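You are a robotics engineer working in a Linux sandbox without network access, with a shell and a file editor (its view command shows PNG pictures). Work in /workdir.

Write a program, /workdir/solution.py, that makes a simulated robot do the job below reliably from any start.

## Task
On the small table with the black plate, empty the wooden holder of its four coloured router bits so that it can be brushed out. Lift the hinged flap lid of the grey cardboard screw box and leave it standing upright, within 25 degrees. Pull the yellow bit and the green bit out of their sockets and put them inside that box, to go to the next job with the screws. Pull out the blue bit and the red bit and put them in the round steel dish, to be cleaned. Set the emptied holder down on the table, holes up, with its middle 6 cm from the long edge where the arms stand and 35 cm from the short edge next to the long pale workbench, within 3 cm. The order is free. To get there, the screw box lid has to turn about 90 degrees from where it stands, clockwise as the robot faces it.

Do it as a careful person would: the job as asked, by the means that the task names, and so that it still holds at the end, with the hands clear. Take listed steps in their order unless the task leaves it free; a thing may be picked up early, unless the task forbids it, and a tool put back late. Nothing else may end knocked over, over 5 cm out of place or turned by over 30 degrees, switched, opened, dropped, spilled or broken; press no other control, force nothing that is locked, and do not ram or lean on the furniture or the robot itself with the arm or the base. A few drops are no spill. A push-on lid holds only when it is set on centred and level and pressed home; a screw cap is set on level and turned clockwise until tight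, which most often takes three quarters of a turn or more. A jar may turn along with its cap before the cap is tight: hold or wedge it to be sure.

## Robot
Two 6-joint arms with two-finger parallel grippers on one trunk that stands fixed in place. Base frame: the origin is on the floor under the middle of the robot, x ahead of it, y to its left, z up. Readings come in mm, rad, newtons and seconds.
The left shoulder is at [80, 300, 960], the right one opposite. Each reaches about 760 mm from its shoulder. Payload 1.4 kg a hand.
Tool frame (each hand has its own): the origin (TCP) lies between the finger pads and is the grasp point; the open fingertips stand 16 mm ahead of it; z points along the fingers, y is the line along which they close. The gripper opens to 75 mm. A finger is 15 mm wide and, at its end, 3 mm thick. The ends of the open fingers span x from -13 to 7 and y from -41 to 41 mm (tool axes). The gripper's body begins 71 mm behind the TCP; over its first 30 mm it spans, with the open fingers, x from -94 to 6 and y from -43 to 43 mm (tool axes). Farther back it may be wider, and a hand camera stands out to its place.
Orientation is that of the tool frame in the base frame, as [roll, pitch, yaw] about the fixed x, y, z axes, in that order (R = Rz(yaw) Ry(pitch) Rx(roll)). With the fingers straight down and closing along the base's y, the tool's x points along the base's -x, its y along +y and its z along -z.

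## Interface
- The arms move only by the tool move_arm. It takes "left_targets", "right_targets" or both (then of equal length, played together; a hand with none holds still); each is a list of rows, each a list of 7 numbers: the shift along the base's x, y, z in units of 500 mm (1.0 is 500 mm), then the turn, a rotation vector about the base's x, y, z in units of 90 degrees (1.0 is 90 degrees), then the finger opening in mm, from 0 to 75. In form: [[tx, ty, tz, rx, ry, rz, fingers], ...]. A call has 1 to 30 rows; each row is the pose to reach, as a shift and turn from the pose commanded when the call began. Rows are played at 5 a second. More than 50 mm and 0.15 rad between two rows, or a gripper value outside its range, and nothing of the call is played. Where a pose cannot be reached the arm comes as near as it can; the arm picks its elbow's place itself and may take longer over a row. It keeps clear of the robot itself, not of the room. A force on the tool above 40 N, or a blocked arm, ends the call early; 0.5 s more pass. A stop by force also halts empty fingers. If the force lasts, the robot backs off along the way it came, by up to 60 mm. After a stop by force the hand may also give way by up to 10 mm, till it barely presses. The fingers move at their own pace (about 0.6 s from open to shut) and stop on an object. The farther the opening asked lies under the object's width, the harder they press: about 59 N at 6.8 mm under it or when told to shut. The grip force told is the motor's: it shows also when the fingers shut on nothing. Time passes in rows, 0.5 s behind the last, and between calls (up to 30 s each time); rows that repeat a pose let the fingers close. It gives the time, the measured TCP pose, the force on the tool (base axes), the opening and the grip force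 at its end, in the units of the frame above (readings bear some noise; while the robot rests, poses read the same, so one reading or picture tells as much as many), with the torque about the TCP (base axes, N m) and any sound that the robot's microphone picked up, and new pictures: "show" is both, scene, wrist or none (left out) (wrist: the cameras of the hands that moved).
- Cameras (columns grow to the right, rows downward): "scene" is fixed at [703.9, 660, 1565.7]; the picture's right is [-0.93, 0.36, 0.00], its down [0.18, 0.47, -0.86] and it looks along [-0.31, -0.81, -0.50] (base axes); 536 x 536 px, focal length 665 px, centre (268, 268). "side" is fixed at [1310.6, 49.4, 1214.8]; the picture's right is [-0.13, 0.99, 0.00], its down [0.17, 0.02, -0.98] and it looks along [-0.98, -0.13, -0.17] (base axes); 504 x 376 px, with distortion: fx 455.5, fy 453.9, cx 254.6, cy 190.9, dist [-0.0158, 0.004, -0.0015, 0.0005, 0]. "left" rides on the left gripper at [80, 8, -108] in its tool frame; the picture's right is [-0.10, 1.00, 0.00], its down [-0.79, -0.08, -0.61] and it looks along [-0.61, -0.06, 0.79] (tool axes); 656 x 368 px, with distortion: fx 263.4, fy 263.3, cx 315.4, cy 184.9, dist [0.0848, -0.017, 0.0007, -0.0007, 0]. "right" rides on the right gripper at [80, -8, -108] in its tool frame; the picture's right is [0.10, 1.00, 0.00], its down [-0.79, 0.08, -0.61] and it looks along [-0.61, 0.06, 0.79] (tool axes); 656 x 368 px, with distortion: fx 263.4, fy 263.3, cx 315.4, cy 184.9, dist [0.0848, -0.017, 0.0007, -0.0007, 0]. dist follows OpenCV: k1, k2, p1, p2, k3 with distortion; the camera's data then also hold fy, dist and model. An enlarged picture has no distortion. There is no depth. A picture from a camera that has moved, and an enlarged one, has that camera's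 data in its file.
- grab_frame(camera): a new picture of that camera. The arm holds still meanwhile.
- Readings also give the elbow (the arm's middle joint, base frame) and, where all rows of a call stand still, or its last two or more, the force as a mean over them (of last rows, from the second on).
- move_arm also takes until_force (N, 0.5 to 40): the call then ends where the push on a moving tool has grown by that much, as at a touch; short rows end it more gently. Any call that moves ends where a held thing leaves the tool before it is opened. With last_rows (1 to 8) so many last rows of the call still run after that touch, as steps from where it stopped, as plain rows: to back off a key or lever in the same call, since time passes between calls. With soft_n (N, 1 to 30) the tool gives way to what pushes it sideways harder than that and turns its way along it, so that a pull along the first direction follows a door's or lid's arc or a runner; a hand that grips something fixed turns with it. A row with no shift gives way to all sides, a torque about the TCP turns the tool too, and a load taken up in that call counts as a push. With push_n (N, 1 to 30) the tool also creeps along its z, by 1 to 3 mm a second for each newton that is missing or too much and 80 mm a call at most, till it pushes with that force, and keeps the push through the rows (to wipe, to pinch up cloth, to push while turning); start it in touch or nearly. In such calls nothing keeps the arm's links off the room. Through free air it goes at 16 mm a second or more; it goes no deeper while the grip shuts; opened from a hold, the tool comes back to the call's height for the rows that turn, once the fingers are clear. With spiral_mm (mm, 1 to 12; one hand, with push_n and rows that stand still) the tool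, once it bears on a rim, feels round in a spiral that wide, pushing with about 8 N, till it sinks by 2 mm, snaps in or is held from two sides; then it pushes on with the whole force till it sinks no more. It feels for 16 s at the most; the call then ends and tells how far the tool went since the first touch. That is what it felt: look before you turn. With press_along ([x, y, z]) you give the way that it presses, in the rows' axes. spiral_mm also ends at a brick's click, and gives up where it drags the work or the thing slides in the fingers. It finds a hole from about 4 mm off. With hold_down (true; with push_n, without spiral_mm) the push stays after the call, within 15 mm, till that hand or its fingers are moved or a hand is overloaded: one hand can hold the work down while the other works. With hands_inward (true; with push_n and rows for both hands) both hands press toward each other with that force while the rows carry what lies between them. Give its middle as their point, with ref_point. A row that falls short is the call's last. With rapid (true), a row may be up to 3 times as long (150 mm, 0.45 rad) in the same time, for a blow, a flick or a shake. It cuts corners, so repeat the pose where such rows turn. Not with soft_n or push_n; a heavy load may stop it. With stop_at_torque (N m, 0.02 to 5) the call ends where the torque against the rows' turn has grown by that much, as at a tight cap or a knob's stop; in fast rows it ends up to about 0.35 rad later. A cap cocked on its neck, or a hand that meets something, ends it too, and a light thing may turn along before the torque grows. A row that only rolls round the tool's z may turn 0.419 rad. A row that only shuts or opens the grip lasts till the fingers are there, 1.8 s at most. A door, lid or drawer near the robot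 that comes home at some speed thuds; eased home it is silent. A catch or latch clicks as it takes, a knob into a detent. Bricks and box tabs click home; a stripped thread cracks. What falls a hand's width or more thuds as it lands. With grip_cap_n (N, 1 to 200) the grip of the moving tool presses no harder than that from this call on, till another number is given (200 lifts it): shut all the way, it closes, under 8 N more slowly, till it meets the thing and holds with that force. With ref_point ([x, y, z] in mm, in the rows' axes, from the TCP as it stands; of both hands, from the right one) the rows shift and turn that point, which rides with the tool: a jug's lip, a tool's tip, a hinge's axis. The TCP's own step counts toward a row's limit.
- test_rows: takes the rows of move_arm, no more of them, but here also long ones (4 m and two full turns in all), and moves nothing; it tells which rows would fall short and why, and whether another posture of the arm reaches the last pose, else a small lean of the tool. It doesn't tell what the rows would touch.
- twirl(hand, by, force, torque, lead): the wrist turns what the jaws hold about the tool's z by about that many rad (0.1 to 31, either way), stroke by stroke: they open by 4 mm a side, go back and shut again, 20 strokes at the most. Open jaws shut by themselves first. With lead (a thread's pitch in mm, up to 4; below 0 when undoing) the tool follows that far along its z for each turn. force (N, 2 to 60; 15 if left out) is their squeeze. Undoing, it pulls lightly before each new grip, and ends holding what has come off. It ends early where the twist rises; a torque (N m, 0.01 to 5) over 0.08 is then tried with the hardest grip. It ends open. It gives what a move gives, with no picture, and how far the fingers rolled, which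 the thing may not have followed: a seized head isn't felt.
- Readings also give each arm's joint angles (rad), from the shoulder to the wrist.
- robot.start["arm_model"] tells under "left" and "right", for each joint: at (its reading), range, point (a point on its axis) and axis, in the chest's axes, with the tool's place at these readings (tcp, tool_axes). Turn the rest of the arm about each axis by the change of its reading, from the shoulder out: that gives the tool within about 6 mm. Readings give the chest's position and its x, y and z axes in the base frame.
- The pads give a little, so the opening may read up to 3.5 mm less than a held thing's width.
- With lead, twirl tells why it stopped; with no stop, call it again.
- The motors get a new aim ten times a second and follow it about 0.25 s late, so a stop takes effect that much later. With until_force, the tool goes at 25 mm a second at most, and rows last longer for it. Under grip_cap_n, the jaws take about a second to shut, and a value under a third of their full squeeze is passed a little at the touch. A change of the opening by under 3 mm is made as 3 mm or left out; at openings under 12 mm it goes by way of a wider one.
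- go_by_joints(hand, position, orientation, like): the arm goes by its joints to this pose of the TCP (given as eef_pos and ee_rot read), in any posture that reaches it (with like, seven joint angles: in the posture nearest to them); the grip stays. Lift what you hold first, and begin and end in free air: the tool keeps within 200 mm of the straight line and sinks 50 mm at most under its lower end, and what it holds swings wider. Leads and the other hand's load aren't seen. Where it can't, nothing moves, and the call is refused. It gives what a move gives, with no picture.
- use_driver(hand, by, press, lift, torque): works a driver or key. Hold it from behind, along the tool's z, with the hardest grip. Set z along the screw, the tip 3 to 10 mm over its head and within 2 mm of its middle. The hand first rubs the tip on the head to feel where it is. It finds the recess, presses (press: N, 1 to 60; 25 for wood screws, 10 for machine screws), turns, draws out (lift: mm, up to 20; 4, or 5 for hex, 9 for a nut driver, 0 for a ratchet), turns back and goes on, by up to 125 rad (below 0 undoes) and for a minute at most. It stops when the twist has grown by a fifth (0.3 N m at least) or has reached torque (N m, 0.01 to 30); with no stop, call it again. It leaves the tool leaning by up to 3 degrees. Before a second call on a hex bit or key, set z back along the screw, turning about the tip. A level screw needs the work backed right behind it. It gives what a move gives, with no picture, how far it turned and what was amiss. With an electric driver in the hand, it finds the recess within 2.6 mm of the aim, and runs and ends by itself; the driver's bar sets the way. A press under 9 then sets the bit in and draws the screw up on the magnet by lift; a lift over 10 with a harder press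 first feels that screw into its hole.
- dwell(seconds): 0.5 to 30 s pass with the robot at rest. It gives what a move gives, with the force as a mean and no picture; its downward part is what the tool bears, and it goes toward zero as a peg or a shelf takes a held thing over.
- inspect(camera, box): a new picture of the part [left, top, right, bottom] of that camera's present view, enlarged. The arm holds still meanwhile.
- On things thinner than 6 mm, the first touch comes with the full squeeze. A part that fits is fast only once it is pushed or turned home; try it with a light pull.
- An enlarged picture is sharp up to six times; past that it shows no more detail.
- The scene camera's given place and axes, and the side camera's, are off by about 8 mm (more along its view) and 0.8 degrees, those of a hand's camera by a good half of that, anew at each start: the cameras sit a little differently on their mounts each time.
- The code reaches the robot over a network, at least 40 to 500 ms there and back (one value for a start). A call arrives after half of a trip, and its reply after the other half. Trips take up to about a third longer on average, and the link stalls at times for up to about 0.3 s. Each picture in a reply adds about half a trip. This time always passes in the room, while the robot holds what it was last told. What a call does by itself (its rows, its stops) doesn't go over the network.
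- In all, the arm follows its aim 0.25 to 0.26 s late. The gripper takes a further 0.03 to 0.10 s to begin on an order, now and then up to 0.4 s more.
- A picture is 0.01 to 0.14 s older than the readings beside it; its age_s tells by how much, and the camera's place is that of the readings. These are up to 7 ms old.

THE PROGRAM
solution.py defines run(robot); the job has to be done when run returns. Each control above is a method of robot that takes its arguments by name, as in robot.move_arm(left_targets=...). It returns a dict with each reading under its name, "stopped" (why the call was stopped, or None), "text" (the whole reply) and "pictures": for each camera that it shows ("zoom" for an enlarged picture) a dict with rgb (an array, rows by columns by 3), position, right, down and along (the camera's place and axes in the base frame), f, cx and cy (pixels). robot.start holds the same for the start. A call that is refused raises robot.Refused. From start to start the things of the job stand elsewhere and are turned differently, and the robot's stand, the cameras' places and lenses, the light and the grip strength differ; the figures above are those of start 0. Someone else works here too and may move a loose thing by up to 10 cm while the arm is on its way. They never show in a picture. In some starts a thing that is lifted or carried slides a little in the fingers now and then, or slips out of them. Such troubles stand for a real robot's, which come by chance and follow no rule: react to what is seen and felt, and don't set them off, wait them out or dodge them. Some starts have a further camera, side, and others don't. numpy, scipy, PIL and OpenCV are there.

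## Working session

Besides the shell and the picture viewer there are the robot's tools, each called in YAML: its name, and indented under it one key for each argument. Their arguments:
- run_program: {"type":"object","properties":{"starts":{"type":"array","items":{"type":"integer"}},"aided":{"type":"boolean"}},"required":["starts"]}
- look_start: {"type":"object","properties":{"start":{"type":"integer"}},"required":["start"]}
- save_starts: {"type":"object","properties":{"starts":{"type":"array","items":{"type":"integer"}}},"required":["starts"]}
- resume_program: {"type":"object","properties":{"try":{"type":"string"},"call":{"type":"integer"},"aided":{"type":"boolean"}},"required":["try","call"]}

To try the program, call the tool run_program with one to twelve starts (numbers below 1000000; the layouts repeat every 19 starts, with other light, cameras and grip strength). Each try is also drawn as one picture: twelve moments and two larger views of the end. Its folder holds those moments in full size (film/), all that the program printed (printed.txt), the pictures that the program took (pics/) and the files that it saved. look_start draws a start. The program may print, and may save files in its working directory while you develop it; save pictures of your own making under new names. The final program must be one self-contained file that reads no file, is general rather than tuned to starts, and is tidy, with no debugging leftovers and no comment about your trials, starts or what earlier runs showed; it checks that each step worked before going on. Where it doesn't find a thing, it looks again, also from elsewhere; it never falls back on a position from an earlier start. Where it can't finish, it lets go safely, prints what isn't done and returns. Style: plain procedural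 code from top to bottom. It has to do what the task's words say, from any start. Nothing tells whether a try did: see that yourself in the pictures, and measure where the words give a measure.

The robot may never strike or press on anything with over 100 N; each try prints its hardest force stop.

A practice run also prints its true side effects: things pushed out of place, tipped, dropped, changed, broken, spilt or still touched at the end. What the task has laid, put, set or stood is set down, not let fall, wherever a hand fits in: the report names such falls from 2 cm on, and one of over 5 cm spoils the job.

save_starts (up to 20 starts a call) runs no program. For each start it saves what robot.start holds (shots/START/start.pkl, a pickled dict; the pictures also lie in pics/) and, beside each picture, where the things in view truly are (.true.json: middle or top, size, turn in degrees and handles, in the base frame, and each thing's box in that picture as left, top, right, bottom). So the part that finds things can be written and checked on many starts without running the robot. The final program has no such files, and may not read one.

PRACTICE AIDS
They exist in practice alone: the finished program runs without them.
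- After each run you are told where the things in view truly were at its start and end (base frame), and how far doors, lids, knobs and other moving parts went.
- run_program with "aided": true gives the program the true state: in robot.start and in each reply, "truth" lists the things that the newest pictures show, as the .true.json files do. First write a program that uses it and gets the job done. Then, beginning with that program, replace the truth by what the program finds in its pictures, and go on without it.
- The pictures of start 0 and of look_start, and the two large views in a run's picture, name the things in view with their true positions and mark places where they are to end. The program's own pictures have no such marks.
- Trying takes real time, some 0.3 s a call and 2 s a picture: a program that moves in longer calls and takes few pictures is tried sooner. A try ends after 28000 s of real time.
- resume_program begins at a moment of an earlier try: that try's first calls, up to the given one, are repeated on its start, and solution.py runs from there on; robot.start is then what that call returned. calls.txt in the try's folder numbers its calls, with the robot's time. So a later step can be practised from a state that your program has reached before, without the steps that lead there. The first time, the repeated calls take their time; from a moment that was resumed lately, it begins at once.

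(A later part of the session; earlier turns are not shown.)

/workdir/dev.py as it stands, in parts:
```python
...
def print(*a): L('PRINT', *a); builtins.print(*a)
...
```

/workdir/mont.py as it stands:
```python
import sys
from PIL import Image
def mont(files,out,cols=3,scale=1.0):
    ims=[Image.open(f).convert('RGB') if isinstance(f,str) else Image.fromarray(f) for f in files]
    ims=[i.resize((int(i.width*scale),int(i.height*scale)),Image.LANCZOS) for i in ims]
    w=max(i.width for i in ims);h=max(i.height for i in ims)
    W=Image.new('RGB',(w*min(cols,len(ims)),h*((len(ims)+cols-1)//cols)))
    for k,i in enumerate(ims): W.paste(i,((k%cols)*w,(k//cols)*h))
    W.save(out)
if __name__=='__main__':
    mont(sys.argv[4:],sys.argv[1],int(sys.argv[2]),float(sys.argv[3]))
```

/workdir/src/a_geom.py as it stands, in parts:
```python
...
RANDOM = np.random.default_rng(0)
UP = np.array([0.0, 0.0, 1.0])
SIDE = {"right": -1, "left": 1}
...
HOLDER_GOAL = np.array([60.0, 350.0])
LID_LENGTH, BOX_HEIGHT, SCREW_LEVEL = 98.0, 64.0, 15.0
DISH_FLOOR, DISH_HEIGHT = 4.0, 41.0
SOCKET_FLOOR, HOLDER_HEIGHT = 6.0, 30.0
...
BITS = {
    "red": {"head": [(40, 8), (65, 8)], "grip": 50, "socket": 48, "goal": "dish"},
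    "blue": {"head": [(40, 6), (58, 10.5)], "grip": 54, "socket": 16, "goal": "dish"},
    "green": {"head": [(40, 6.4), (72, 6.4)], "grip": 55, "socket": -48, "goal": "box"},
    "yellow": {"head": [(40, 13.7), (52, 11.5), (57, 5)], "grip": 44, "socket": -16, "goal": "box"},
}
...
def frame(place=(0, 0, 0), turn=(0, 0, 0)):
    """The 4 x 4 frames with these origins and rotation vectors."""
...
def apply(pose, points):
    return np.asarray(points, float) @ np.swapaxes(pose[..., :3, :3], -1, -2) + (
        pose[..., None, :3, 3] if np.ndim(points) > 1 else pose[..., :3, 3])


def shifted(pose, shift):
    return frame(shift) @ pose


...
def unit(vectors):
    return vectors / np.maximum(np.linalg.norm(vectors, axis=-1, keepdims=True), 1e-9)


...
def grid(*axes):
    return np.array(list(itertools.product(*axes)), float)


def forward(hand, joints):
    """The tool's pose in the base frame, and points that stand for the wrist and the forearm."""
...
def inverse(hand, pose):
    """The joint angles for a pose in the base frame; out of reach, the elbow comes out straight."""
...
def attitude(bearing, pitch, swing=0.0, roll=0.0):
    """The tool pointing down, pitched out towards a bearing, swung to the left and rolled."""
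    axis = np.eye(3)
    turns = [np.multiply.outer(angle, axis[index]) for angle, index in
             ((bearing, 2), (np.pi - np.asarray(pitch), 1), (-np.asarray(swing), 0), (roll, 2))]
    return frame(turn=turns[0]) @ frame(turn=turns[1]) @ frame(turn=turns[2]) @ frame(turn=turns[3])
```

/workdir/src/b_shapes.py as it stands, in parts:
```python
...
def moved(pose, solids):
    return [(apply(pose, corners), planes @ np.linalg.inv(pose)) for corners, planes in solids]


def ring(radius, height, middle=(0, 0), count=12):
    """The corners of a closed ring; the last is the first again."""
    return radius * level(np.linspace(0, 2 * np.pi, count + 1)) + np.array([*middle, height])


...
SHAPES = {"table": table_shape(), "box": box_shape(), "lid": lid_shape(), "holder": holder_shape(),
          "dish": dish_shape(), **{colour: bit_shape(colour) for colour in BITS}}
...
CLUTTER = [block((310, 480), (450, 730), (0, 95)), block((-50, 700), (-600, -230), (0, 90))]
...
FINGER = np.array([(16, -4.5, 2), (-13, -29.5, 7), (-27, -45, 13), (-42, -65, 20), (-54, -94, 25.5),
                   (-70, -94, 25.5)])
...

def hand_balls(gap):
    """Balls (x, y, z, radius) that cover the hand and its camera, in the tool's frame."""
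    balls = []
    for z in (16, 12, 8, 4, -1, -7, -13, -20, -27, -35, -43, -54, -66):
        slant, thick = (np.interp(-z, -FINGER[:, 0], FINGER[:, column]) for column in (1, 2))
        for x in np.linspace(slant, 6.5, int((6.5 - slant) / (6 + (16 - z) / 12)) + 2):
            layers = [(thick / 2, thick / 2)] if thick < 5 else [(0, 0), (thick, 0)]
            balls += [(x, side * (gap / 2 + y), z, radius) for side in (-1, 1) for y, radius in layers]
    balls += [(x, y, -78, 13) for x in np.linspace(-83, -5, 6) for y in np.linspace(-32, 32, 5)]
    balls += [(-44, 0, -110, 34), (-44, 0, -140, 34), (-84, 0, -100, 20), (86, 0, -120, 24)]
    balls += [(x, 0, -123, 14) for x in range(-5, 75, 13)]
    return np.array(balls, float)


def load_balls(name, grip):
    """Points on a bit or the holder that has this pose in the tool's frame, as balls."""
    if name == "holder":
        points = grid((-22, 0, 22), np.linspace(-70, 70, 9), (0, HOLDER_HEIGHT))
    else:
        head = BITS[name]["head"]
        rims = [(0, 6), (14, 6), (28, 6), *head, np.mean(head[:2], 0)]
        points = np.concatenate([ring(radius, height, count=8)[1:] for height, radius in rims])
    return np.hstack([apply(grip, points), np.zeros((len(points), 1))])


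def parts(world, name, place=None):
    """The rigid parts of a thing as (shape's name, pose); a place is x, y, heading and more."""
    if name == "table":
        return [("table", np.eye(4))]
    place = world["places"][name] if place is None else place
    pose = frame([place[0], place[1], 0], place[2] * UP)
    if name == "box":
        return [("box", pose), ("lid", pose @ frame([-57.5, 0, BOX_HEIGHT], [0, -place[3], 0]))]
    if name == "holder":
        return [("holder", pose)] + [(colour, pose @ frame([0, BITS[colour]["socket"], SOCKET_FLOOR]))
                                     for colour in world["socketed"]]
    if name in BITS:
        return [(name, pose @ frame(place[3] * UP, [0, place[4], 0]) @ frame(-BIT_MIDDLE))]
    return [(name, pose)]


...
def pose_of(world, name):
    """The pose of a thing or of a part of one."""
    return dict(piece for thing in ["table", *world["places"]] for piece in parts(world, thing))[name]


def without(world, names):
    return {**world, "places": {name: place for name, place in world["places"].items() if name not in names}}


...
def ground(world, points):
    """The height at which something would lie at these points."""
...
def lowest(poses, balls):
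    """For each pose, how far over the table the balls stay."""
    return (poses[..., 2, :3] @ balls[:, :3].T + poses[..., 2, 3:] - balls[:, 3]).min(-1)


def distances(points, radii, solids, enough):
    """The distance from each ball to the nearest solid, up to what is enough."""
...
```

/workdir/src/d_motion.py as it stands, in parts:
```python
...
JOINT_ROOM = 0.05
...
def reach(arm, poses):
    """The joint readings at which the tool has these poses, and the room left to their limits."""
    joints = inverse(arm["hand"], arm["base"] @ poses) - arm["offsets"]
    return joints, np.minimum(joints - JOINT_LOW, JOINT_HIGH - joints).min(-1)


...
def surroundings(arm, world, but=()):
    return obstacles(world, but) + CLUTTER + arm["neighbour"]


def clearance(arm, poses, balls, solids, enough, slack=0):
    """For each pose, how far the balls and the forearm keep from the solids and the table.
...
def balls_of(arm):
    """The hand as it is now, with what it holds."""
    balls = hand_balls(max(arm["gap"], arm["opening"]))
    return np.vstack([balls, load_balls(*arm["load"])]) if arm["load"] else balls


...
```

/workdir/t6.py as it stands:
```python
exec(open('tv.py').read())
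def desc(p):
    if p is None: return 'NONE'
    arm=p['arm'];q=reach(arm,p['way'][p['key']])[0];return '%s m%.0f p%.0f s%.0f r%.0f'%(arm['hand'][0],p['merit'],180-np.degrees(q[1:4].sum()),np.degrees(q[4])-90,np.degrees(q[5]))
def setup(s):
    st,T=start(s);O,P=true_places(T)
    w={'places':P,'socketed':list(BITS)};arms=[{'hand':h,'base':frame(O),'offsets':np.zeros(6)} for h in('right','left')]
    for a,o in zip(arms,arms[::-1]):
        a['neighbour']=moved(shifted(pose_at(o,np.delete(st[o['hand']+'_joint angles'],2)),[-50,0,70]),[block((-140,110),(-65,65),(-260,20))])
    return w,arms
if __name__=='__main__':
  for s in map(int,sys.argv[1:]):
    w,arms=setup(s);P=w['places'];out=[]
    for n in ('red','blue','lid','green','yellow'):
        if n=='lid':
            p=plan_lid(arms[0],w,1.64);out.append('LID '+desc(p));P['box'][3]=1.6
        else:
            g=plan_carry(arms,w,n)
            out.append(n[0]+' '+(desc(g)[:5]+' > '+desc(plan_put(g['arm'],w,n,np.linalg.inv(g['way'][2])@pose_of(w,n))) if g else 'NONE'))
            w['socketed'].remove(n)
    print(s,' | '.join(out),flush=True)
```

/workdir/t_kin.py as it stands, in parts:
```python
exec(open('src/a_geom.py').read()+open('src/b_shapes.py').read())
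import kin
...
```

View /tmp/lag.png

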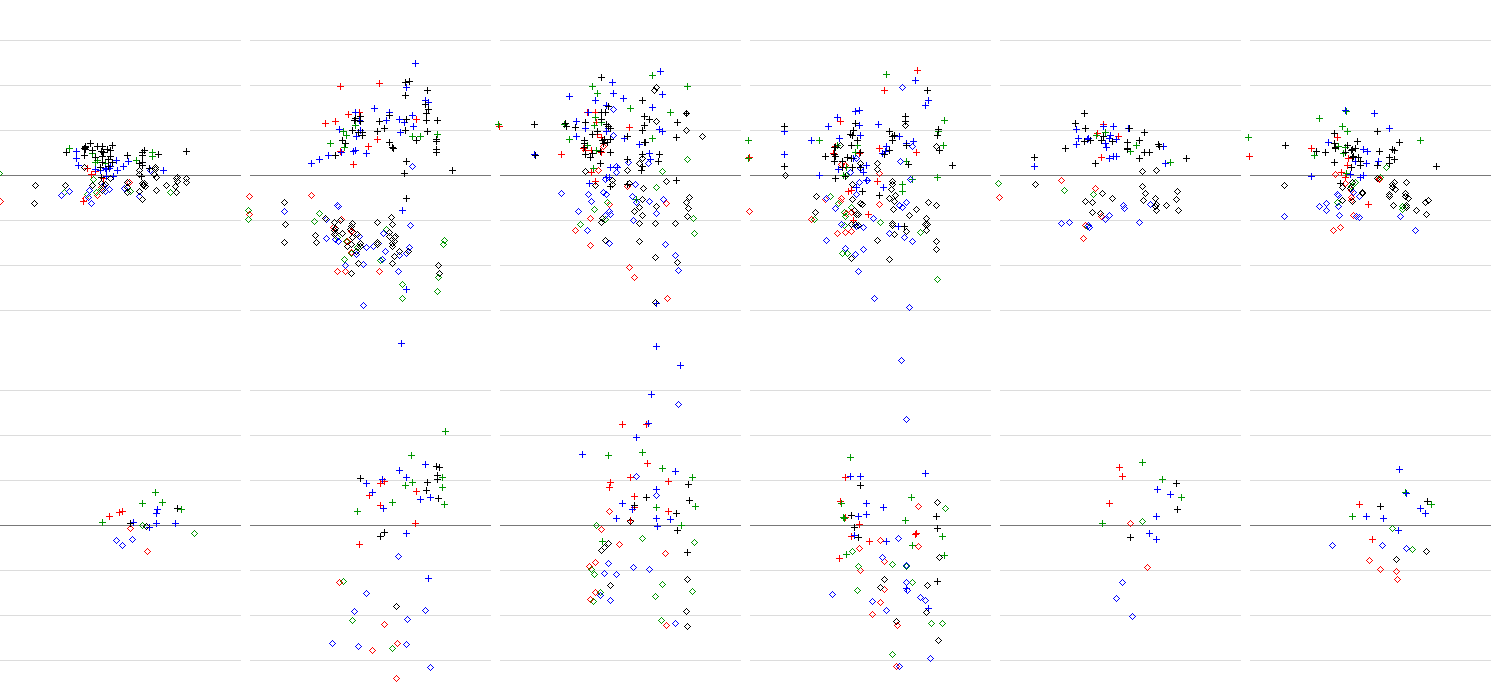

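```bash
cd /workdir && cp -r src src_v2 && cat > src/e_plan.py <<'E'


# ---------------------------------------------------------------- planning

# The point of the pads that takes a thing, in the tool's frame.
PAD = np.array([-3.0, 0.0, 3.0])
# The bounds of the tool's pitch, swing and roll.
ATTITUDES = [(0.1, 1.75), (-1.45, 1.45), (-2.0, 2.0)]


def attitudes(arm, point, pitch, swing, roll):
    """The attitudes of the tool near a point."""
    x, y, _ = point - apply(np.linalg.inv(arm["base"]), [60, 300 * SIDE[arm["hand"]], 960])
    return attitude(np.arctan2(y, x) - 0.25 * np.sin(swing), pitch, swing, roll)


def at(turns, point, targets):
    """The attitudes, shifted so that the tool's own point lies at the targets."""
    return frame(targets - turns[..., :3, :3] @ point) @ turns


def lifted(poses, heights):
    return frame(np.multiply.outer(heights, UP)) @ poses


def judge(arm, ways, merits, tests, margin, keep):
    """The best few of many ways, each a row of tool poses: their numbers, merits and fitness.

    A test is (which poses, balls, solids, slack). A way loses merit for coming closer to a
    solid or the table than the margin, and for bringing a joint near to its limit.
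    """
    room = reach(arm, ways)[1].min(-1) - JOINT_ROOM
    merits = merits - 20 * np.maximum(0.15 - room, 0) + 300 * np.minimum(room, 0)
    totals, gaps = np.full(len(ways), -np.inf), np.full(len(ways), float(margin))
    for batch in np.array_split(np.argsort(-merits), len(ways) // 100 + 1):
        bar, totals[batch] = np.sort(totals)[-keep], merits[batch]
        for which, balls, solids, slack in tests:
            batch = batch[totals[batch] > bar]
            if len(batch):
                gaps[batch] = np.minimum(gaps[batch], clearance(
                    arm, ways[batch][:, which], balls, solids, margin, slack).min(-1))
                totals[batch] = merits[batch] - 30 * (1 - gaps[batch] / margin) ** 2
    best = np.argsort(-totals)[:keep]
    return best, totals[best], (gaps[best] > 0) & (room[best] > 0) & (totals[best] > -80)


def choose(arm, ways, merits, tests, margin):
    """The best of these ways as a plan, or None."""
    best, totals, fit = judge(arm, ways, merits, tests, margin, 1)
    return {"arm": arm, "way": ways[best[0]], "merit": totals[0]} if fit[0] else None


def optimise(arm, bounds, propose, tests, margin):
    """The best plan of those that propose(numbers) makes from numbers within the bounds, or None."""
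    low, high = np.array(bounds, float).T
    numbers = RANDOM.uniform(low, high, (2000, len(low)))
    for spread, keep in ((0.08, 24), (0.05, 12), (0.03, 6), (0.015, 3)):
        best = numbers[judge(arm, *propose(*numbers.T), tests, margin, keep)[0]]
        scatter = RANDOM.normal(0, spread * (high - low), (240, len(low)))
        numbers = np.vstack([best, np.clip(np.resize(best, scatter.shape) + scatter, low, high)])
    return choose(arm, *propose(*numbers.T), tests, margin)


def width_of(name):
    return 44.0 if name == "holder" else 2 * max(radius for _, radius in BITS[name]["head"])


def plan_grips(arm, world, name):
    """The best way to grip a bit or the holder for each slant of the fingers, best first."""
    pose, solids, plans = pose_of(world, name), surroundings(arm, world, [name]), []
    loose = name in BITS and name not in world["socketed"]
    opening = width_of(name) + (24 if name == "holder" else 18 if loose else 11)
    balls, floor = hand_balls(opening), ground(without(world, [name]), pose[None, :3, 3])[0] * loose
    if name == "holder":
        point, headings, slants = 19 * UP, np.radians([90, 270]), range(-60, 61, 10)
    elif loose:
        point, headings, slants = 46 * UP, np.radians(range(0, 360, 6)), range(-165, 166, 15)
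    else:
        point, headings, slants = BITS[name]["grip"] * UP, np.radians(range(0, 360, 6)), range(15, 66, 10)
    for slant in slants:
        grips = pose @ at(attitude(headings, np.radians(slant)), PAD, point)
        rise = np.maximum(floor + 1 - lowest(grips, balls[balls[:, 2] > 0]), 0)
        grips = lifted(grips, rise)
        ways = np.stack([lifted(grips @ frame([0, 0, -40]), 10), lifted(grips @ frame([0, 0, -20]), 5),
                         grips, lifted(grips, 20), lifted(grips, 45)], 1)
        merits = np.where(rise < 14, -rise - (0 if loose else abs(slant) / 30), -np.inf)
        walls = [body for body in solids if body[0][:, 2].max() > floor + 1]
        tests = [(slice(0, 3), balls, walls, 7), (slice(3, 5), hand_balls(width_of(name)), walls, 0)]
        plan = choose(arm, ways, merits, tests, 7)
        if plan:
            plans.append({**plan, "thing": name, "key": 2, "opening": opening})
    return sorted(plans, key=lambda plan: -plan["merit"])


def plan_laying(arm, world, colour, grip, goal):
    """The best way to lay a bit, held in this grip, into the dish or the box."""
    floor, rim, spots = {"dish": (DISH_FLOOR, DISH_HEIGHT, [(-20, 20), (-20, 20)]),
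                         "box": (SCREW_LEVEL, BOX_HEIGHT, [(-22, 22), (-14, 14)])}[goal]
    pose, opening = pose_of(world, goal), width_of(colour) + 12
    load, balls = load_balls(colour, grip), hand_balls(opening)

    def propose(pitch, swing, roll, x, y, extra):
        turns = attitudes(arm, pose[:3, 3], pitch, swing, roll)
        ends = at(turns, apply(grip, 32 * UP), apply(pose, np.column_stack([x, y, 0 * x])))
        low = np.minimum(lowest(ends, load), lowest(ends, balls[balls[:, 2] > 0]) - 3)
        ends = lifted(ends, floor + 2 - low + np.maximum(extra, 0))
        fall = apply(ends, apply(grip, 38 * UP))[:, 2] - floor - 9
        rise = np.maximum(rim + 12 - lowest(ends, load), 30)
        merits = -0.25 * fall - 0.6 * np.maximum(fall - 16, 0) - 20 * np.maximum(fall - 40, 0)
        return (np.stack([lifted(ends, share * rise) for share in (1, 0.6, 0.3, 0)], 1),
                merits - 0.08 * np.hypot(x, y))

    walls = [body for body in surroundings(arm, world, [colour]) if body[0][:, 2].max() > floor + 1]
    tests = [([3], load, walls, 10), ([3], balls, walls, 10), (slice(0, 3), np.vstack([load, balls]), walls, 10)]
    plan = optimise(arm, [*ATTITUDES, *spots, (-10, 28)], propose, tests, 9)
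    return plan and {**plan, "thing": goal, "key": 3, "opening": opening}


def plan_standing(arm, world, grip, spots):
    """The best way to stand the holder, held in this grip, on one of these spots."""
    spot, heading = (np.array(each) for each in zip(*itertools.product(spots, np.radians(range(-180, 180, 5)))))
    ends = frame(np.pad(spot, [(0, 0), (0, 1)]), np.outer(heading, UP)) @ np.linalg.inv(grip)
    ways = np.stack([lifted(ends, height) for height in (35, 15, 5, 0)], 1)
    turned = np.degrees(np.arccos(np.cos(heading - world["places"]["holder"][2])))
    merits = -0.1 * turned - 10 * (turned > 22) - np.hypot(*(spot - HOLDER_GOAL).T) ** 0.7
    solids = surroundings(arm, world, ["holder"])
    tests = [(slice(0, 4), hand_balls(68), solids, 6), ([3], load_balls("holder", grip), solids, 10)]
    plan = choose(arm, ways, merits, tests, 8)
    return plan and {**plan, "thing": "table", "key": 3, "opening": 68}


def plan_put(arm, world, name, grip):
    if name == "holder":
        return plan_standing(arm, world, grip, HOLDER_GOAL + grid((0, -9), (0, -9, 9)))
    return plan_laying(arm, world, name, grip, BITS[name]["goal"])


def plan_carry(arms, world, name):
    """The grip, by either arm, with which a thing is best taken up and put where it belongs."""
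    best, best_merit = None, -np.inf
    for arm, handicap in zip(arms, (0, 8)):
        for plan in plan_grips(arm, world, name)[:6]:
            if plan["merit"] - handicap - 3 > best_merit:
                put = plan_put(arm, world, name, np.linalg.inv(plan["way"][2]) @ pose_of(world, name))
                if put and plan["merit"] + put["merit"] - handicap > best_merit:
                    best, best_merit = plan, plan["merit"] + put["merit"] - handicap
    return best


def plan_push(arm, world, goal, opening, side):
    """The best way to push the lid round to this angle with the finger on this side, or both."""
    place, balls = world["places"]["box"], hand_balls(opening)
    sense = np.sign(goal - place[3])
    angles = np.linspace(place[3], goal, int(abs(goal - place[3]) / 0.2) + 2)
    lids = np.array([parts(world, "box", [*place[:3], angle])[1][1] for angle in angles])
    pushing = (balls[:, 2] > -60) & (side * balls[:, 1] >= 0)
    finger, tip = balls[pushing].astype(np.float32), np.array([1, side * opening / 2, 16])

    def propose(pitch, swing, roll, across, hook):
        turns, way, sinks = attitudes(arm, lids[0, :3, 3], pitch, swing, roll), [], []
        edge = LID_LENGTH - np.interp(across, [-40, -20, -12, 0, 12], [3.5, 0, 0, 6, 0])
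        for lid, share in zip(lids, np.clip(angles / 0.6, 0, 1)):
            depth = hook + share * (22 - hook)
            tips = at(turns, tip, apply(lid, np.column_stack([edge - depth, across, 0 * edge])))
            along, aside, above = np.moveaxis(apply(np.float32(np.linalg.inv(lid) @ tips), finger[:, :3]), -1, 0)
            under = (along - finger[:, 3] < LID_LENGTH) & (along > -20) & (np.abs(aside) - finger[:, 3] < 42)
            sinks.append(np.where(under, sense * above + finger[:, 3], 0).max(-1))
            way.append(frame(np.outer(-sense * sinks[-1], lid[:3, 2])) @ tips)
        start, back = shifted(way[0], -6 * sense * lids[0, :3, 2]), shifted(way[-1], -15 * sense * lids[-1, :3, 2])
        outside = [frame(np.outer(hook + out, lids[0, :3, 0]) + up * UP) @ start for out, up in ((36, 12), (14, 0))]
        merits = -0.3 * sinks[0] - 0.15 * np.max(sinks, axis=0) - 0.15 * (16 - hook) ** 2 - 0.002 * across ** 2
        return np.stack([*outside, start, *way, back, shifted(back, 35 * lids[-1, :3, 0])], 1), merits

    solids = surroundings(arm, world, ["lid"])
    tests = [([2], balls, solids, 0), ([0], balls + [0, 0, 0, 6], surroundings(arm, world), 0),
             (slice(1, None), balls, solids, 0)]
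    tests += [([index], balls[~pushing], moved(lid, SHAPES["lid"]["solids"]), 0)
              for index, lid in enumerate([lids[0], lids[0], *lids, lids[-1], lids[-1]], 1)]
    plan = optimise(arm, [*ATTITUDES, (-32, 32), (5, 16)], propose, tests, 8)
    return plan and {**plan, "thing": "box", "key": 2, "opening": opening}


def plan_lid(arms, world, goal):
    """The best way, by either arm, to push the lid round to this angle."""
    for arm in arms:
        plans = [plan_push(arm, world, goal, *fingers) for fingers in ((0, 0), (70, -1), (70, 1))]
        if any(plans):
            return max(filter(None, plans), key=lambda plan: plan["merit"])
    return None


def plan_close_view(arm, world, pose):
    """A pose in free air near this one, from which the hand's camera sees where the fingers go."""
    back, aside, rise = grid((30, 55, 80, 110, 140), (0, 20, 45), (0, 20, 45, 75)).T
    poses = lifted(pose @ frame(np.column_stack([aside, 0 * back, -back])), rise)
    x, y, z = apply(np.linalg.inv(poses @ arm["mount"]), apply(pose, PAD)).T
    merits = -40 * np.abs(y / z + 0.25) - 5 * np.abs(x / z) - (back + aside + rise) / 25
    return choose(arm, poses[:, None], merits, [([0], balls_of(arm), surroundings(arm, world, arm["load"][:1]), 0)], 25)


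def plan_overview(arm, world, point):
    """A pose well above the things, from which the hand's camera looks steeply at a point."""
    turns = attitudes(arm, point, *np.radians(grid(range(10, 81, 10), range(-40, 41, 20), range(-90, 91, 30))).T)
    sight = unit(np.array([0, -0.3, 1]))
    poses = np.concatenate([at(turns, apply(arm["mount"], distance * sight), point) for distance in (280, 330)])
    steepness = -(poses @ arm["mount"])[:, 2, :3] @ sight
    merits = 10 * steepness - np.abs(reach(arm, poses)[0] - arm["target"]).max(1) + RANDOM.random(len(poses))
    return choose(arm, poses[:, None], merits, [([0], balls_of(arm), surroundings(arm, world, arm["load"][:1]), 0)], 60)
E
cat > t14.py <<'E'
exec(open('t6.py').read().split("if __name__")[0])
for s in map(int,sys.argv[1:]):
    w,arms=setup(s);out=[];t0=time.time()
    w['socketed']=['green','yellow']
    for f in ((0,0),(70,-1),(70,1)):
        p=plan_push(arms[0],w,1.64,*f);d=desc(p)
        if p:
            tip=apply(np.linalg.inv(pose_of(w,'box'))@p['way'][2],[1,f[1]*f[0]/2,16])
            gap=clearance(arms[0],p['way'],hand_balls(f[0]),surroundings(arms[0],w,['lid']),15)
            d+=' tip%s g%.0f@%d'%(tip.round().astype(int),gap.min(),gap.argmin())
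        out.append(d)
    print(s,' | '.join(out),'%.1fs'%(time.time()-t0),flush=True)
E
(python t14.py 3 15 14 13 1 2 0 7 11 > o1.txt &  python t14.py 4 5 6 8 9 10 12 16 17 18 > o2.txt; wait; cat o1.txt o2.txt)
```

```text
3 r m-22 p89 s-73 r80 tip[22  0 46] g3@1 | r m-18 p97 s-74 r86 tip[25 -7 55] g2@1 | r m-29 p76 s-75 r-69 tip[ 29 -13  42] g2@2 1.6s
15 r m-26 p91 s-58 r90 tip[ 29 -13  52] g2@1 | r m-17 p90 s-59 r77 tip[23 -7 54] g3@2 | r m-30 p90 s-57 r-71 tip[ 26 -19  50] g1@1 1.7s
14 r m-37 p63 s40 r-98 tip[27 20 43] g0@1 | r m-24 p84 s73 r97 tip[23 -4 57] g1@1 | r m-8 p90 s29 r-88 tip[ 24 -25  57] g5@2 1.4s
13 r m-10 p48 s64 r-69 tip[ 30 -19  47] g8@2 | r m-39 p67 s40 r97 tip[25 -4 43] g0@1 | r m-2 p69 s72 r-71 tip[23 -9 55] g8@2 1.5s
1 r m-15 p79 s48 r-63 tip[ 33 -13  52] g8@2 | r m-18 p86 s80 r95 tip[26 -5 58] g3@2 | r m-4 p80 s43 r-66 tip[ 28 -15  55] g8@2 1.3s
2 r m-19 p89 s-64 r-83 tip[24  7 49] g3@2 | r m-19 p53 s15 r106 tip[ 28 -28  43] g5@1 | r m-4 p57 s44 r-64 tip[20 -2 51] g9@2 1.6s
0 r m-6 p33 s66 r-21 tip[25  9 46] g7@2 | NONE | r m-2 p76 s70 r-68 tip[20 -3 54] g8@1 1.5s
7 r m-4 p60 s-70 r52 tip[23  9 49] g8@2 | r m-1 p84 s-67 r80 tip[25 12 57] g8@2 | NONE 1.2s
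11 r m-4 p85 s-65 r85 tip[26 10 52] g8@2 | r m-1 p90 s-69 r90 tip[19  1 58] g8@2 | r m-10 p76 s-80 r-87 tip[29 20 51] g7@2 1.1s
4 r m-6 p61 s-63 r-96 tip[ 26 -13  47] g8@2 | r m-1 p88 s-13 r95 tip[22 -7 57] g8@2 | r m-2 p78 s-65 r-98 tip[ 26 -12  56] g8@2 1.5s
5 r m-3 p84 s-19 r88 tip[ 25 -13  52] g9@2 | r m-0 p90 s-8 r92 tip[22 -6 58] g8@2 | r m-1 p90 s-55 r-89 tip[24 -9 58] g8@2 1.3s
6 r m-7 p67 s3 r90 tip[25 -6 46] g9@2 | r m-3 p80 s14 r93 tip[25  7 55] g8@2 | r m-5 p70 s-58 r-85 tip[ 28 -15  54] g8@2 1.4s
8 r m-6 p74 s35 r-69 tip[23  4 47] g8@2 | r m-1 p80 s59 r101 tip[ 26 -13  57] g9@2 | r m-2 p82 s17 r-84 tip[ 25 -15  55] g9@2 1.3s
9 r m-10 p70 s12 r-86 tip[ 31 -12  50] g8@2 | r m-2 p77 s19 r96 tip[ 26 -14  54] g8@1 | r m-1 p87 s29 r-89 tip[20  2 57] g9@1 1.3s
10 r m-6 p71 s65 r101 tip[ 26 -22  48] g8@1 | r m-1 p82 s70 r103 tip[ 25 -14  57] g8@2 | r m-2 p71 s48 r-70 tip[20  2 53] g11@1 1.5s
12 r m-3 p87 s-41 r-92 tip[21  6 52] g8@2 | r m-0 p90 s-37 r90 tip[22 -6 58] g8@2 | r m-0 p90 s-43 r-90 tip[20  4 58] g11@2 1.1s
16 r m-6 p47 s61 r-66 tip[26 14 46] g9@2 | r m-3 p84 s66 r88 tip[ 25 -25  54] g8@1 | r m-1 p84 s68 r-94 tip[21 -4 56] g8@2 1.4s
17 r m-3 p85 s-49 r-93 tip[ 24 -11  52] g8@2 | r m-0 p90 s-15 r91 tip[22 -7 58] g10@2 | r m-1 p90 s-44 r-90 tip[23 -7 58] g9@2 1.1s
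18 r m-7 p67 s17 r-79 tip[ 26 -16  44] g9@1 | r m-3 p78 s50 r95 tip[ 24 -24  54] g8@2 | r m-1 p87 s32 r-91 tip[20 -2 57] g8@1 1.3s
```

```bash
cd /workdir && cat > t15.py <<'E'
exec(open('t6.py').read().split("if __name__")[0])
for s in map(int,sys.argv[1:]):
    w,arms=setup(s);arm=arms[0]
    w['socketed']=['green','yellow']
    p=plan_lid(arms,w,1.64);print(s,desc(p),p['opening'])
    balls=hand_balls(p['opening'])
    for i,pose in enumerate(p['way'][:6]):
        limb=forward(arm['hand'],inverse(arm['hand'],arm['base']@pose))[1]
        pts=np.concatenate([apply(pose,balls[:,:3]),apply(np.linalg.inv(arm['base']),limb)]);rad=np.append(balls[:,3],[39]*len(limb))
        out=[]
        for n in ['box','holder','green','yellow','dish','clutter']:
            sol=CLUTTER if n=='clutter' else moved(pose_of(w,n),SHAPES[n]['solids'])
            for k,b in enumerate(sol):
                d=distances(pts,rad,[b],20);j=d.argmin()
                if d[j]<10: out.append('%s%d %.0f %s'%(n,k,d[j],balls[j,:3].round() if j<len(balls) else 'limb%d'%(j-len(balls))))
        print(' ',i,'room %.2f'%reach(arm,pose)[1],reach(arm,pose)[0],'table %.0f'%(pts[:,2]-rad).min(),out)
E
python t15.py 3 15 14
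```

```text
3 r m-18 p97 s-74 r86 70
  0 room 0.23 [-0.2   1.32  0.7  -0.58  0.26  1.51] table 38 []
  1 room 0.24 [-0.19  1.2   0.98 -0.74  0.27  1.5 ] table 26 ['box0 2 [  6. -45. -20.]']
  2 room 0.25 [-0.17  1.08  1.22 -0.86  0.28  1.5 ] table 26 ['box0 2 [  6. -45. -20.]']
  3 room 0.25 [-0.17  1.07  1.22 -0.85  0.28  1.5 ] table 32 ['box0 2 [  6. -45. -20.]']
  4 room 0.25 [-0.17  1.02  1.25 -0.82  0.29  1.49] table 50 ['box0 2 [  6. -45. -20.]']
  5 room 0.25 [-0.17  0.97  1.29 -0.81  0.29  1.49] table 62 []
15 r m-17 p90 s-59 r77 70
  0 room 0.15 [-0.17  1.34  0.6  -0.36  0.5   1.34] table 40 []
  1 room 0.45 [-0.15  1.21  0.9  -0.54  0.51  1.34] table 28 ['box0 3 [  6. -42. -13.]']
  2 room 0.50 [-0.13  1.08  1.16 -0.67  0.54  1.34] table 28 ['box0 3 [-22. -42. -13.]']
  3 room 0.50 [-0.13  1.07  1.15 -0.65  0.54  1.34] table 34 ['box0 3 [-15. -42. -13.]']
  4 room 0.51 [-0.12  1.03  1.17 -0.62  0.54  1.34] table 51 ['box0 3 [  6. -45. -20.]']
  5 room 0.51 [-0.12  0.98  1.2  -0.61  0.55  1.34] table 64 []
14 r m-8 p90 s29 r-88 70
  0 room 0.53 [ 0.58  0.94  1.41 -0.77  2.17 -1.53] table 44 []
  1 room 0.53 [ 0.54  0.92  1.5  -0.84  2.13 -1.53] table 32 ['box1 5 [  6.  55. -43.]', 'box3 5 [ -4.  55. -43.]']
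  2 room 0.53 [ 0.49  0.87  1.6  -0.89  2.08 -1.53] table 32 ['box1 5 [-16.  35. -54.]', 'box3 5 [-27.  60. -54.]']
  3 room 0.53 [ 0.49  0.86  1.59 -0.88  2.08 -1.53] table 38 ['box1 5 [-16.  35. -54.]', 'box3 8 [-27.  60. -54.]']
  4 room 0.53 [ 0.49  0.82  1.6  -0.84  2.08 -1.53] table 52 ['box1 5 [  6.  55. -43.]']
  5 room 0.53 [ 0.48  0.79  1.6  -0.81  2.07 -1.53] table 65 ['box1 5 [-27.  60. -54.]']
```

```bash
cd /workdir && python - <<'E'
import re
s=open('src/b_shapes.py').read()
a=s.index('def hand_balls(gap):');b=s.index('def parts(world')
s=s[:a]+'''def hand_balls(gap):
    """Balls (x, y, z, radius) that fill the hand and its camera, too close for a wall to pass."""
    balls, z = [], 15.0
    while z > -70:
        slant, thick = (np.interp(-z, -FINGER[:, 0], FINGER[:, column]) for column in (1, 2))
        radius = min(thick / 2, 4.5)
        xs = np.linspace(slant + radius, 6.5 - radius, int((6.5 - slant) / (8 + radius)) + 2)
        balls += [(x, side * (gap / 2 + y), z, radius)
                  for x in xs for y in {radius, thick - radius} for side in (-1, 1)]
        z -= 1.5 * radius + 1
    balls += [(x, y, -78, 13) for x in np.linspace(-83, -5, 6) for y in np.linspace(-32, 32, 5)]
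    balls += [(-44, 0, -110, 34), (-44, 0, -140, 34), (-84, 0, -100, 20), (86, 0, -120, 24)]
    balls += [(x, 0, -123, 14) for x in range(-5, 75, 13)]
    return np.array(balls, float)


def load_balls(name, grip):
    """Balls that fill a bit or the holder, which has this pose in the tool's frame."""
    if name == "holder":
        balls = grid((-17, -6, 6, 17), np.linspace(-65, 65, 14), (5, HOLDER_HEIGHT - 5), [5])
    else:
        heights, radii = np.array(BITS[name]["head"]).T
        rims = [(z, 6) for z in range(3, 40, 6)]
        rims += [(z, np.interp(z, heights, radii)) for z in np.linspace(heights[0] + 2, heights[-1] - 3, 6)]
        points = np.concatenate([ring(radius - 3, z, count=6)[1:] for z, radius in rims])
        balls = np.pad(points, [(0, 0), (0, 1)], constant_values=3)
    return np.hstack([apply(grip, balls[:, :3]), balls[:, 3:]])


'''+s[b:]
open('src/b_shapes.py','w').write(s)
E
python -c "
exec(open('tv.py').read());print(len(hand_balls(0)))"
(python t14.py 3 15 14 13 1 2 0 7 11 > o1.txt &  python t14.py 4 5 6 8 9 10 12 16 17 18 > o2.txt; wait; cat o1.txt o2.txt); python t15.py 3 15 14
```

```text
311
3 NONE | NONE | NONE 1.5s
15 NONE | NONE | NONE 1.5s
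14 NONE | NONE | r m-13 p79 s60 r-68 tip[ 26 -28  54] g5@2 1.5s
13 r m-10 p49 s61 r-68 tip[ 29 -20  44] g7@2 | NONE | r m-4 p64 s73 r-59 tip[24 -3 55] g8@2 1.3s
1 r m-15 p81 s48 r-64 tip[ 33 -13  52] g8@1 | NONE | r m-4 p82 s44 r-64 tip[ 28 -20  54] g8@2 1.3s
2 r m-18 p49 s27 r-56 tip[ 32 -14  46] g7@2 | r m-18 p55 s48 r82 tip[ 30 -27  44] g7@1 | r m-5 p58 s40 r-67 tip[27 -9 52] g9@2 1.5s
0 r m-7 p25 s64 r-15 tip[24  9 44] g8@2 | r m-38 p92 s79 r64 tip[ 32 -26  49] g2@2 | r m-2 p63 s71 r-57 tip[ 24 -12  55] g10@1 1.5s
7 r m-4 p63 s-70 r56 tip[24 11 49] g8@2 | r m-1 p86 s-71 r87 tip[26 13 57] g9@2 | r m-24 p62 s-80 r-82 tip[34 15 45] g6@2 1.2s
11 r m-3 p88 s-67 r86 tip[26 12 53] g8@2 | r m-0 p91 s-71 r92 tip[22  6 58] g9@2 | r m-9 p73 s-80 r-95 tip[28 27 52] g7@2 1.1s
4 r m-6 p68 s10 r96 tip[26 12 46] g8@2 | r m-1 p87 s2 r91 tip[22  5 57] g8@1 | r m-2 p79 s-63 r-96 tip[ 26 -12  56] g8@2 1.2s
5 r m-4 p76 s-52 r-87 tip[ 25 -16  49] g8@2 | r m-0 p90 s-9 r90 tip[21 -6 58] g9@2 | r m-1 p87 s-45 r-90 tip[23 -8 57] g8@2 1.2s
6 r m-10 p67 s15 r98 tip[28  7 49] g7@2 | r m-5 p75 s16 r93 tip[26  8 54] g7@2 | r m-6 p76 s-59 r-70 tip[ 29 -15  52] g8@2 1.4s
8 r m-6 p75 s40 r-71 tip[25 10 48] g8@2 | r m-6 p80 s74 r104 tip[22  6 57] g6@2 | r m-3 p82 s28 r-80 tip[ 27 -10  56] g12@2 1.3s
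9 r m-9 p69 s19 r-84 tip[25  3 47] g8@2 | r m-2 p78 s18 r95 tip[ 25 -11  54] g8@1 | r m-1 p86 s23 r-89 tip[20  1 57] g8@2 1.3s
10 r m-7 p67 s67 r103 tip[ 27 -16  48] g8@1 | r m-1 p95 s71 r85 tip[ 26 -11  58] g8@2 | r m-2 p81 s27 r-81 tip[ 25 -13  55] g9@1 1.5s
12 r m-3 p88 s-50 r-91 tip[23  7 52] g8@2 | r m-0 p90 s-36 r93 tip[22 -5 58] g9@2 | r m-0 p91 s-46 r-91 tip[19 -1 58] g8@2 1.1s
16 r m-7 p47 s62 r-71 tip[28 15 48] g9@2 | r m-4 p84 s65 r87 tip[ 26 -24  54] g8@2 | r m-1 p87 s62 r-97 tip[22  7 57] g8@2 1.4s
17 r m-3 p84 s-14 r88 tip[ 26 -12  52] g11@2 | r m-0 p90 s-11 r90 tip[20 -2 58] g8@2 | r m-0 p90 s-45 r-91 tip[21 -4 58] g9@2 1.0s
18 r m-7 p69 s15 r-86 tip[ 25 -21  44] g9@2 | r m-3 p68 s54 r99 tip[ 25 -16  52] g14@0 | r m-1 p89 s32 r-97 tip[21 -3 57] g8@1 1.3sTraceback (most recent call last):
  File "/workdir/t15.py", line 5, in <module>
    p=plan_lid(arms,w,1.64);print(s,desc(p),p['opening'])
                                            ~^^^^^^^^^^^
TypeError: 'NoneType' object is not subscriptable
```

```bash
cd /workdir && cat > t16.py <<'E'
exec(open('t6.py').read().split("if __name__")[0])
for s in map(int,sys.argv[1:]):
    w,arms=setup(s);P=w['places'];out=[];t0=time.time()
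    for n in ('red','blue','green','yellow'):
        if n=='green': P['box'][3]=1.6
        g=plan_carry(arms,w,n)
        if g:
            grip=np.linalg.inv(g['way'][2])@pose_of(w,n);p=plan_put(g['arm'],w,n,grip)
            d=n[0]+' '+desc(g)[:5]+' sl%.0f > '%np.degrees(np.arccos(-grip[2,2]))+desc(p)[2:]
            if p:
                e=p['way'][3]@grip;d+=' fall%.0f tilt%.0f'%(apply(e,38*UP)[2]-9-(15 if BITS[n]['goal']=='box' else 4),np.degrees(np.arccos(e[2,2])))
        else: d=n+' NONE'
        out.append(d);w['socketed'].remove(n)
    print(s,' | '.join(out),'%.0fs'%(time.time()-t0),flush=True)
E
(python t16.py 3 15 14 13 1 2 0 7 11 > o1.txt &  python t16.py 4 5 6 8 9 10 12 16 17 18 > o2.txt; wait; cat o1.txt o2.txt)
```

```text
3 r r m-2 sl45 > m-7 p43 s1 r82 fall19 tilt53 | b r m-2 sl55 > m-8 p46 s-1 r68 fall19 tilt53 | g r m-1 sl25 > m-15 p36 s-40 r-40 fall29 tilt27 | y r m-3 sl15 > m-16 p39 s-23 r-45 fall28 tilt31 6s
15 r r m-2 sl45 > m-7 p40 s-6 r76 fall19 tilt54 | b r m-2 sl55 > m-5 p36 s-8 r-93 fall17 tilt58 | g r m-1 sl25 > m-23 p56 s-41 r-19 fall36 tilt40 | y r m-3 sl15 > m-25 p49 s-21 r-29 fall39 tilt38 7s
14 r r m-2 sl45 > m-8 p47 s-6 r-81 fall20 tilt52 | b r m-1 sl35 > m-9 p45 s3 r82 fall21 tilt49 | g r m-2 sl65 > m-14 p47 s-1 r-35 fall27 tilt33 | y r m-5 sl25 > m-15 p47 s26 r12 fall28 tilt28 5s
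13 r r m-2 sl45 > m-8 p45 s14 r91 fall19 tilt53 | b r m-2 sl55 > m-8 p44 s-22 r-94 fall18 tilt55 | g r m-2 sl65 > m-5 p39 s43 r-33 fall15 tilt63 | y r m-3 sl15 > m-10 p35 s48 r-2 fall22 tilt48 4s
1 r r m-3 sl55 > m-5 p30 s4 r-82 fall16 tilt60 | b r m-2 sl55 > m-5 p27 s-3 r-93 fall17 tilt58 | g r m-2 sl65 > m-11 p68 s32 r-38 fall23 tilt47 | y r m-4 sl55 > m-15 p68 s34 r-21 fall27 tilt35 4s
2 r r m-2 sl45 > m-7 p43 s-15 r-94 fall19 tilt53 | b r m-2 sl55 > m-6 p45 s-5 r-81 fall17 tilt57 | g r m-1 sl35 > m-5 p48 s23 r-72 fall16 tilt60 | y r m-4 sl55 > m-5 p36 s11 r-67 fall17 tilt59 4s
0 r r m-3 sl55 > m-5 p34 s-12 r-101 fall17 tilt59 | b r m-2 sl55 > m-5 p30 s8 r103 fall16 tilt61 | g r m-2 sl45 > m-5 p37 s52 r-27 fall16 tilt59 | y r m-4 sl55 > m-6 p29 s43 r-21 fall19 tilt55 4s
7 r r m-2 sl45 > m-7 p43 s10 r89 fall19 tilt53 | b r m-2 sl55 > m-7 p43 s19 r90 fall19 tilt54 | g r m-2 sl65 > m-6 p41 s-36 r33 fall17 tilt58 | y r m-4 sl55 > m-10 p37 s-47 r14 fall22 tilt48 4s
11 r r m-2 sl45 > m-11 p52 s5 r66 fall22 tilt46 | b r m-1 sl35 > m-10 p45 s9 r84 fall22 tilt47 | g r m-1 sl35 > m-5 p38 s-48 r37 fall17 tilt59 | y r m-4 sl55 > m-7 p38 s-38 r29 fall20 tilt53 4s
4 r r m-1 sl35 > m-9 p47 s-11 r-91 fall20 tilt52 | b r m-2 sl55 > m-7 p43 s13 r83 fall19 tilt53 | g r m-2 sl45 > m-4 p50 s25 r102 fall15 tilt61 | y r m-4 sl55 > m-6 p40 s13 r93 fall18 tilt58 4s
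5 r r m-2 sl45 > m-8 p51 s10 r82 fall19 tilt54 | b r m-1 sl35 > m-10 p45 s12 r86 fall22 tilt48 | g r m-1 sl25 > m-5 p55 s-20 r-101 fall16 tilt59 | y r m-4 sl55 > m-5 p33 s11 r101 fall17 tilt59 4s
6 r r m-2 sl45 > m-7 p37 s-3 r-97 fall18 tilt57 | b r m-2 sl55 > m-6 p40 s4 r85 fall17 tilt58 | g r m-1 sl25 > m-5 p60 s-2 r-80 fall17 tilt59 | y r m-4 sl55 > m-5 p40 s-5 r-93 fall17 tilt63 3s
8 r r m-2 sl25 > m-11 p60 s-30 r-34 fall24 tilt41 | b r m-1 sl25 > m-11 p64 s-17 r-26 fall24 tilt42 | g r m-1 sl25 > m-7 p56 s27 r-56 fall18 tilt56 | y r m-3 sl15 > m-11 p61 s9 r-39 fall22 tilt51 5s
9 r r m-3 sl65 > m-4 p30 s17 r101 fall15 tilt61 | b r m-2 sl55 > m-6 p35 s-10 r-97 fall17 tilt59 | g r m-1 sl35 > m-4 p55 s7 r-80 fall16 tilt59 | y r m-4 sl55 > m-11 p54 s-7 r-61 fall23 tilt45 3s
10 r r m-3 sl65 > m-5 p45 s16 r88 fall15 tilt61 | b r m-2 sl55 > m-6 p42 s-15 r-93 fall17 tilt57 | g r m-1 sl25 > m-5 p52 s35 r-57 fall16 tilt59 | y r m-4 sl55 > m-8 p47 s14 r-57 fall19 tilt54 5s
12 r r m-1 sl35 > m-8 p44 s14 r95 fall20 tilt50 | b r m-2 sl55 > m-8 p43 s15 r93 fall20 tilt58 | g r m-1 sl35 > m-4 p56 s-10 r78 fall16 tilt60 | y r m-4 sl55 > m-6 p44 s-5 r83 fall18 tilt64 4s
16 r r m-2 sl45 > m-12 p59 s2 r55 fall23 tilt44 | b r m-1 sl25 > m-11 p64 s16 r-12 fall24 tilt42 | g r m-1 sl35 > m-4 p44 s40 r-50 fall16 tilt60 | y r m-3 sl15 > m-9 p42 s33 r-36 fall22 tilt47 5s
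17 r r m-2 sl45 > m-10 p49 s15 r89 fall22 tilt54 | b r m-1 sl35 > m-10 p50 s8 r72 fall23 tilt46 | g r m-1 sl25 > m-5 p56 s17 r96 fall16 tilt59 | y r m-4 sl55 > m-5 p32 s12 r101 fall17 tilt58 4s
18 r r m-2 sl25 > m-12 p64 s-5 r-19 fall24 tilt41 | b r m-1 sl25 > m-11 p65 s-13 r-28 fall24 tilt43 | g r m-1 sl25 > m-5 p47 s35 r-60 fall16 tilt59 | y r m-4 sl55 > m-7 p44 s12 r-62 fall18 tilt56 4s
```

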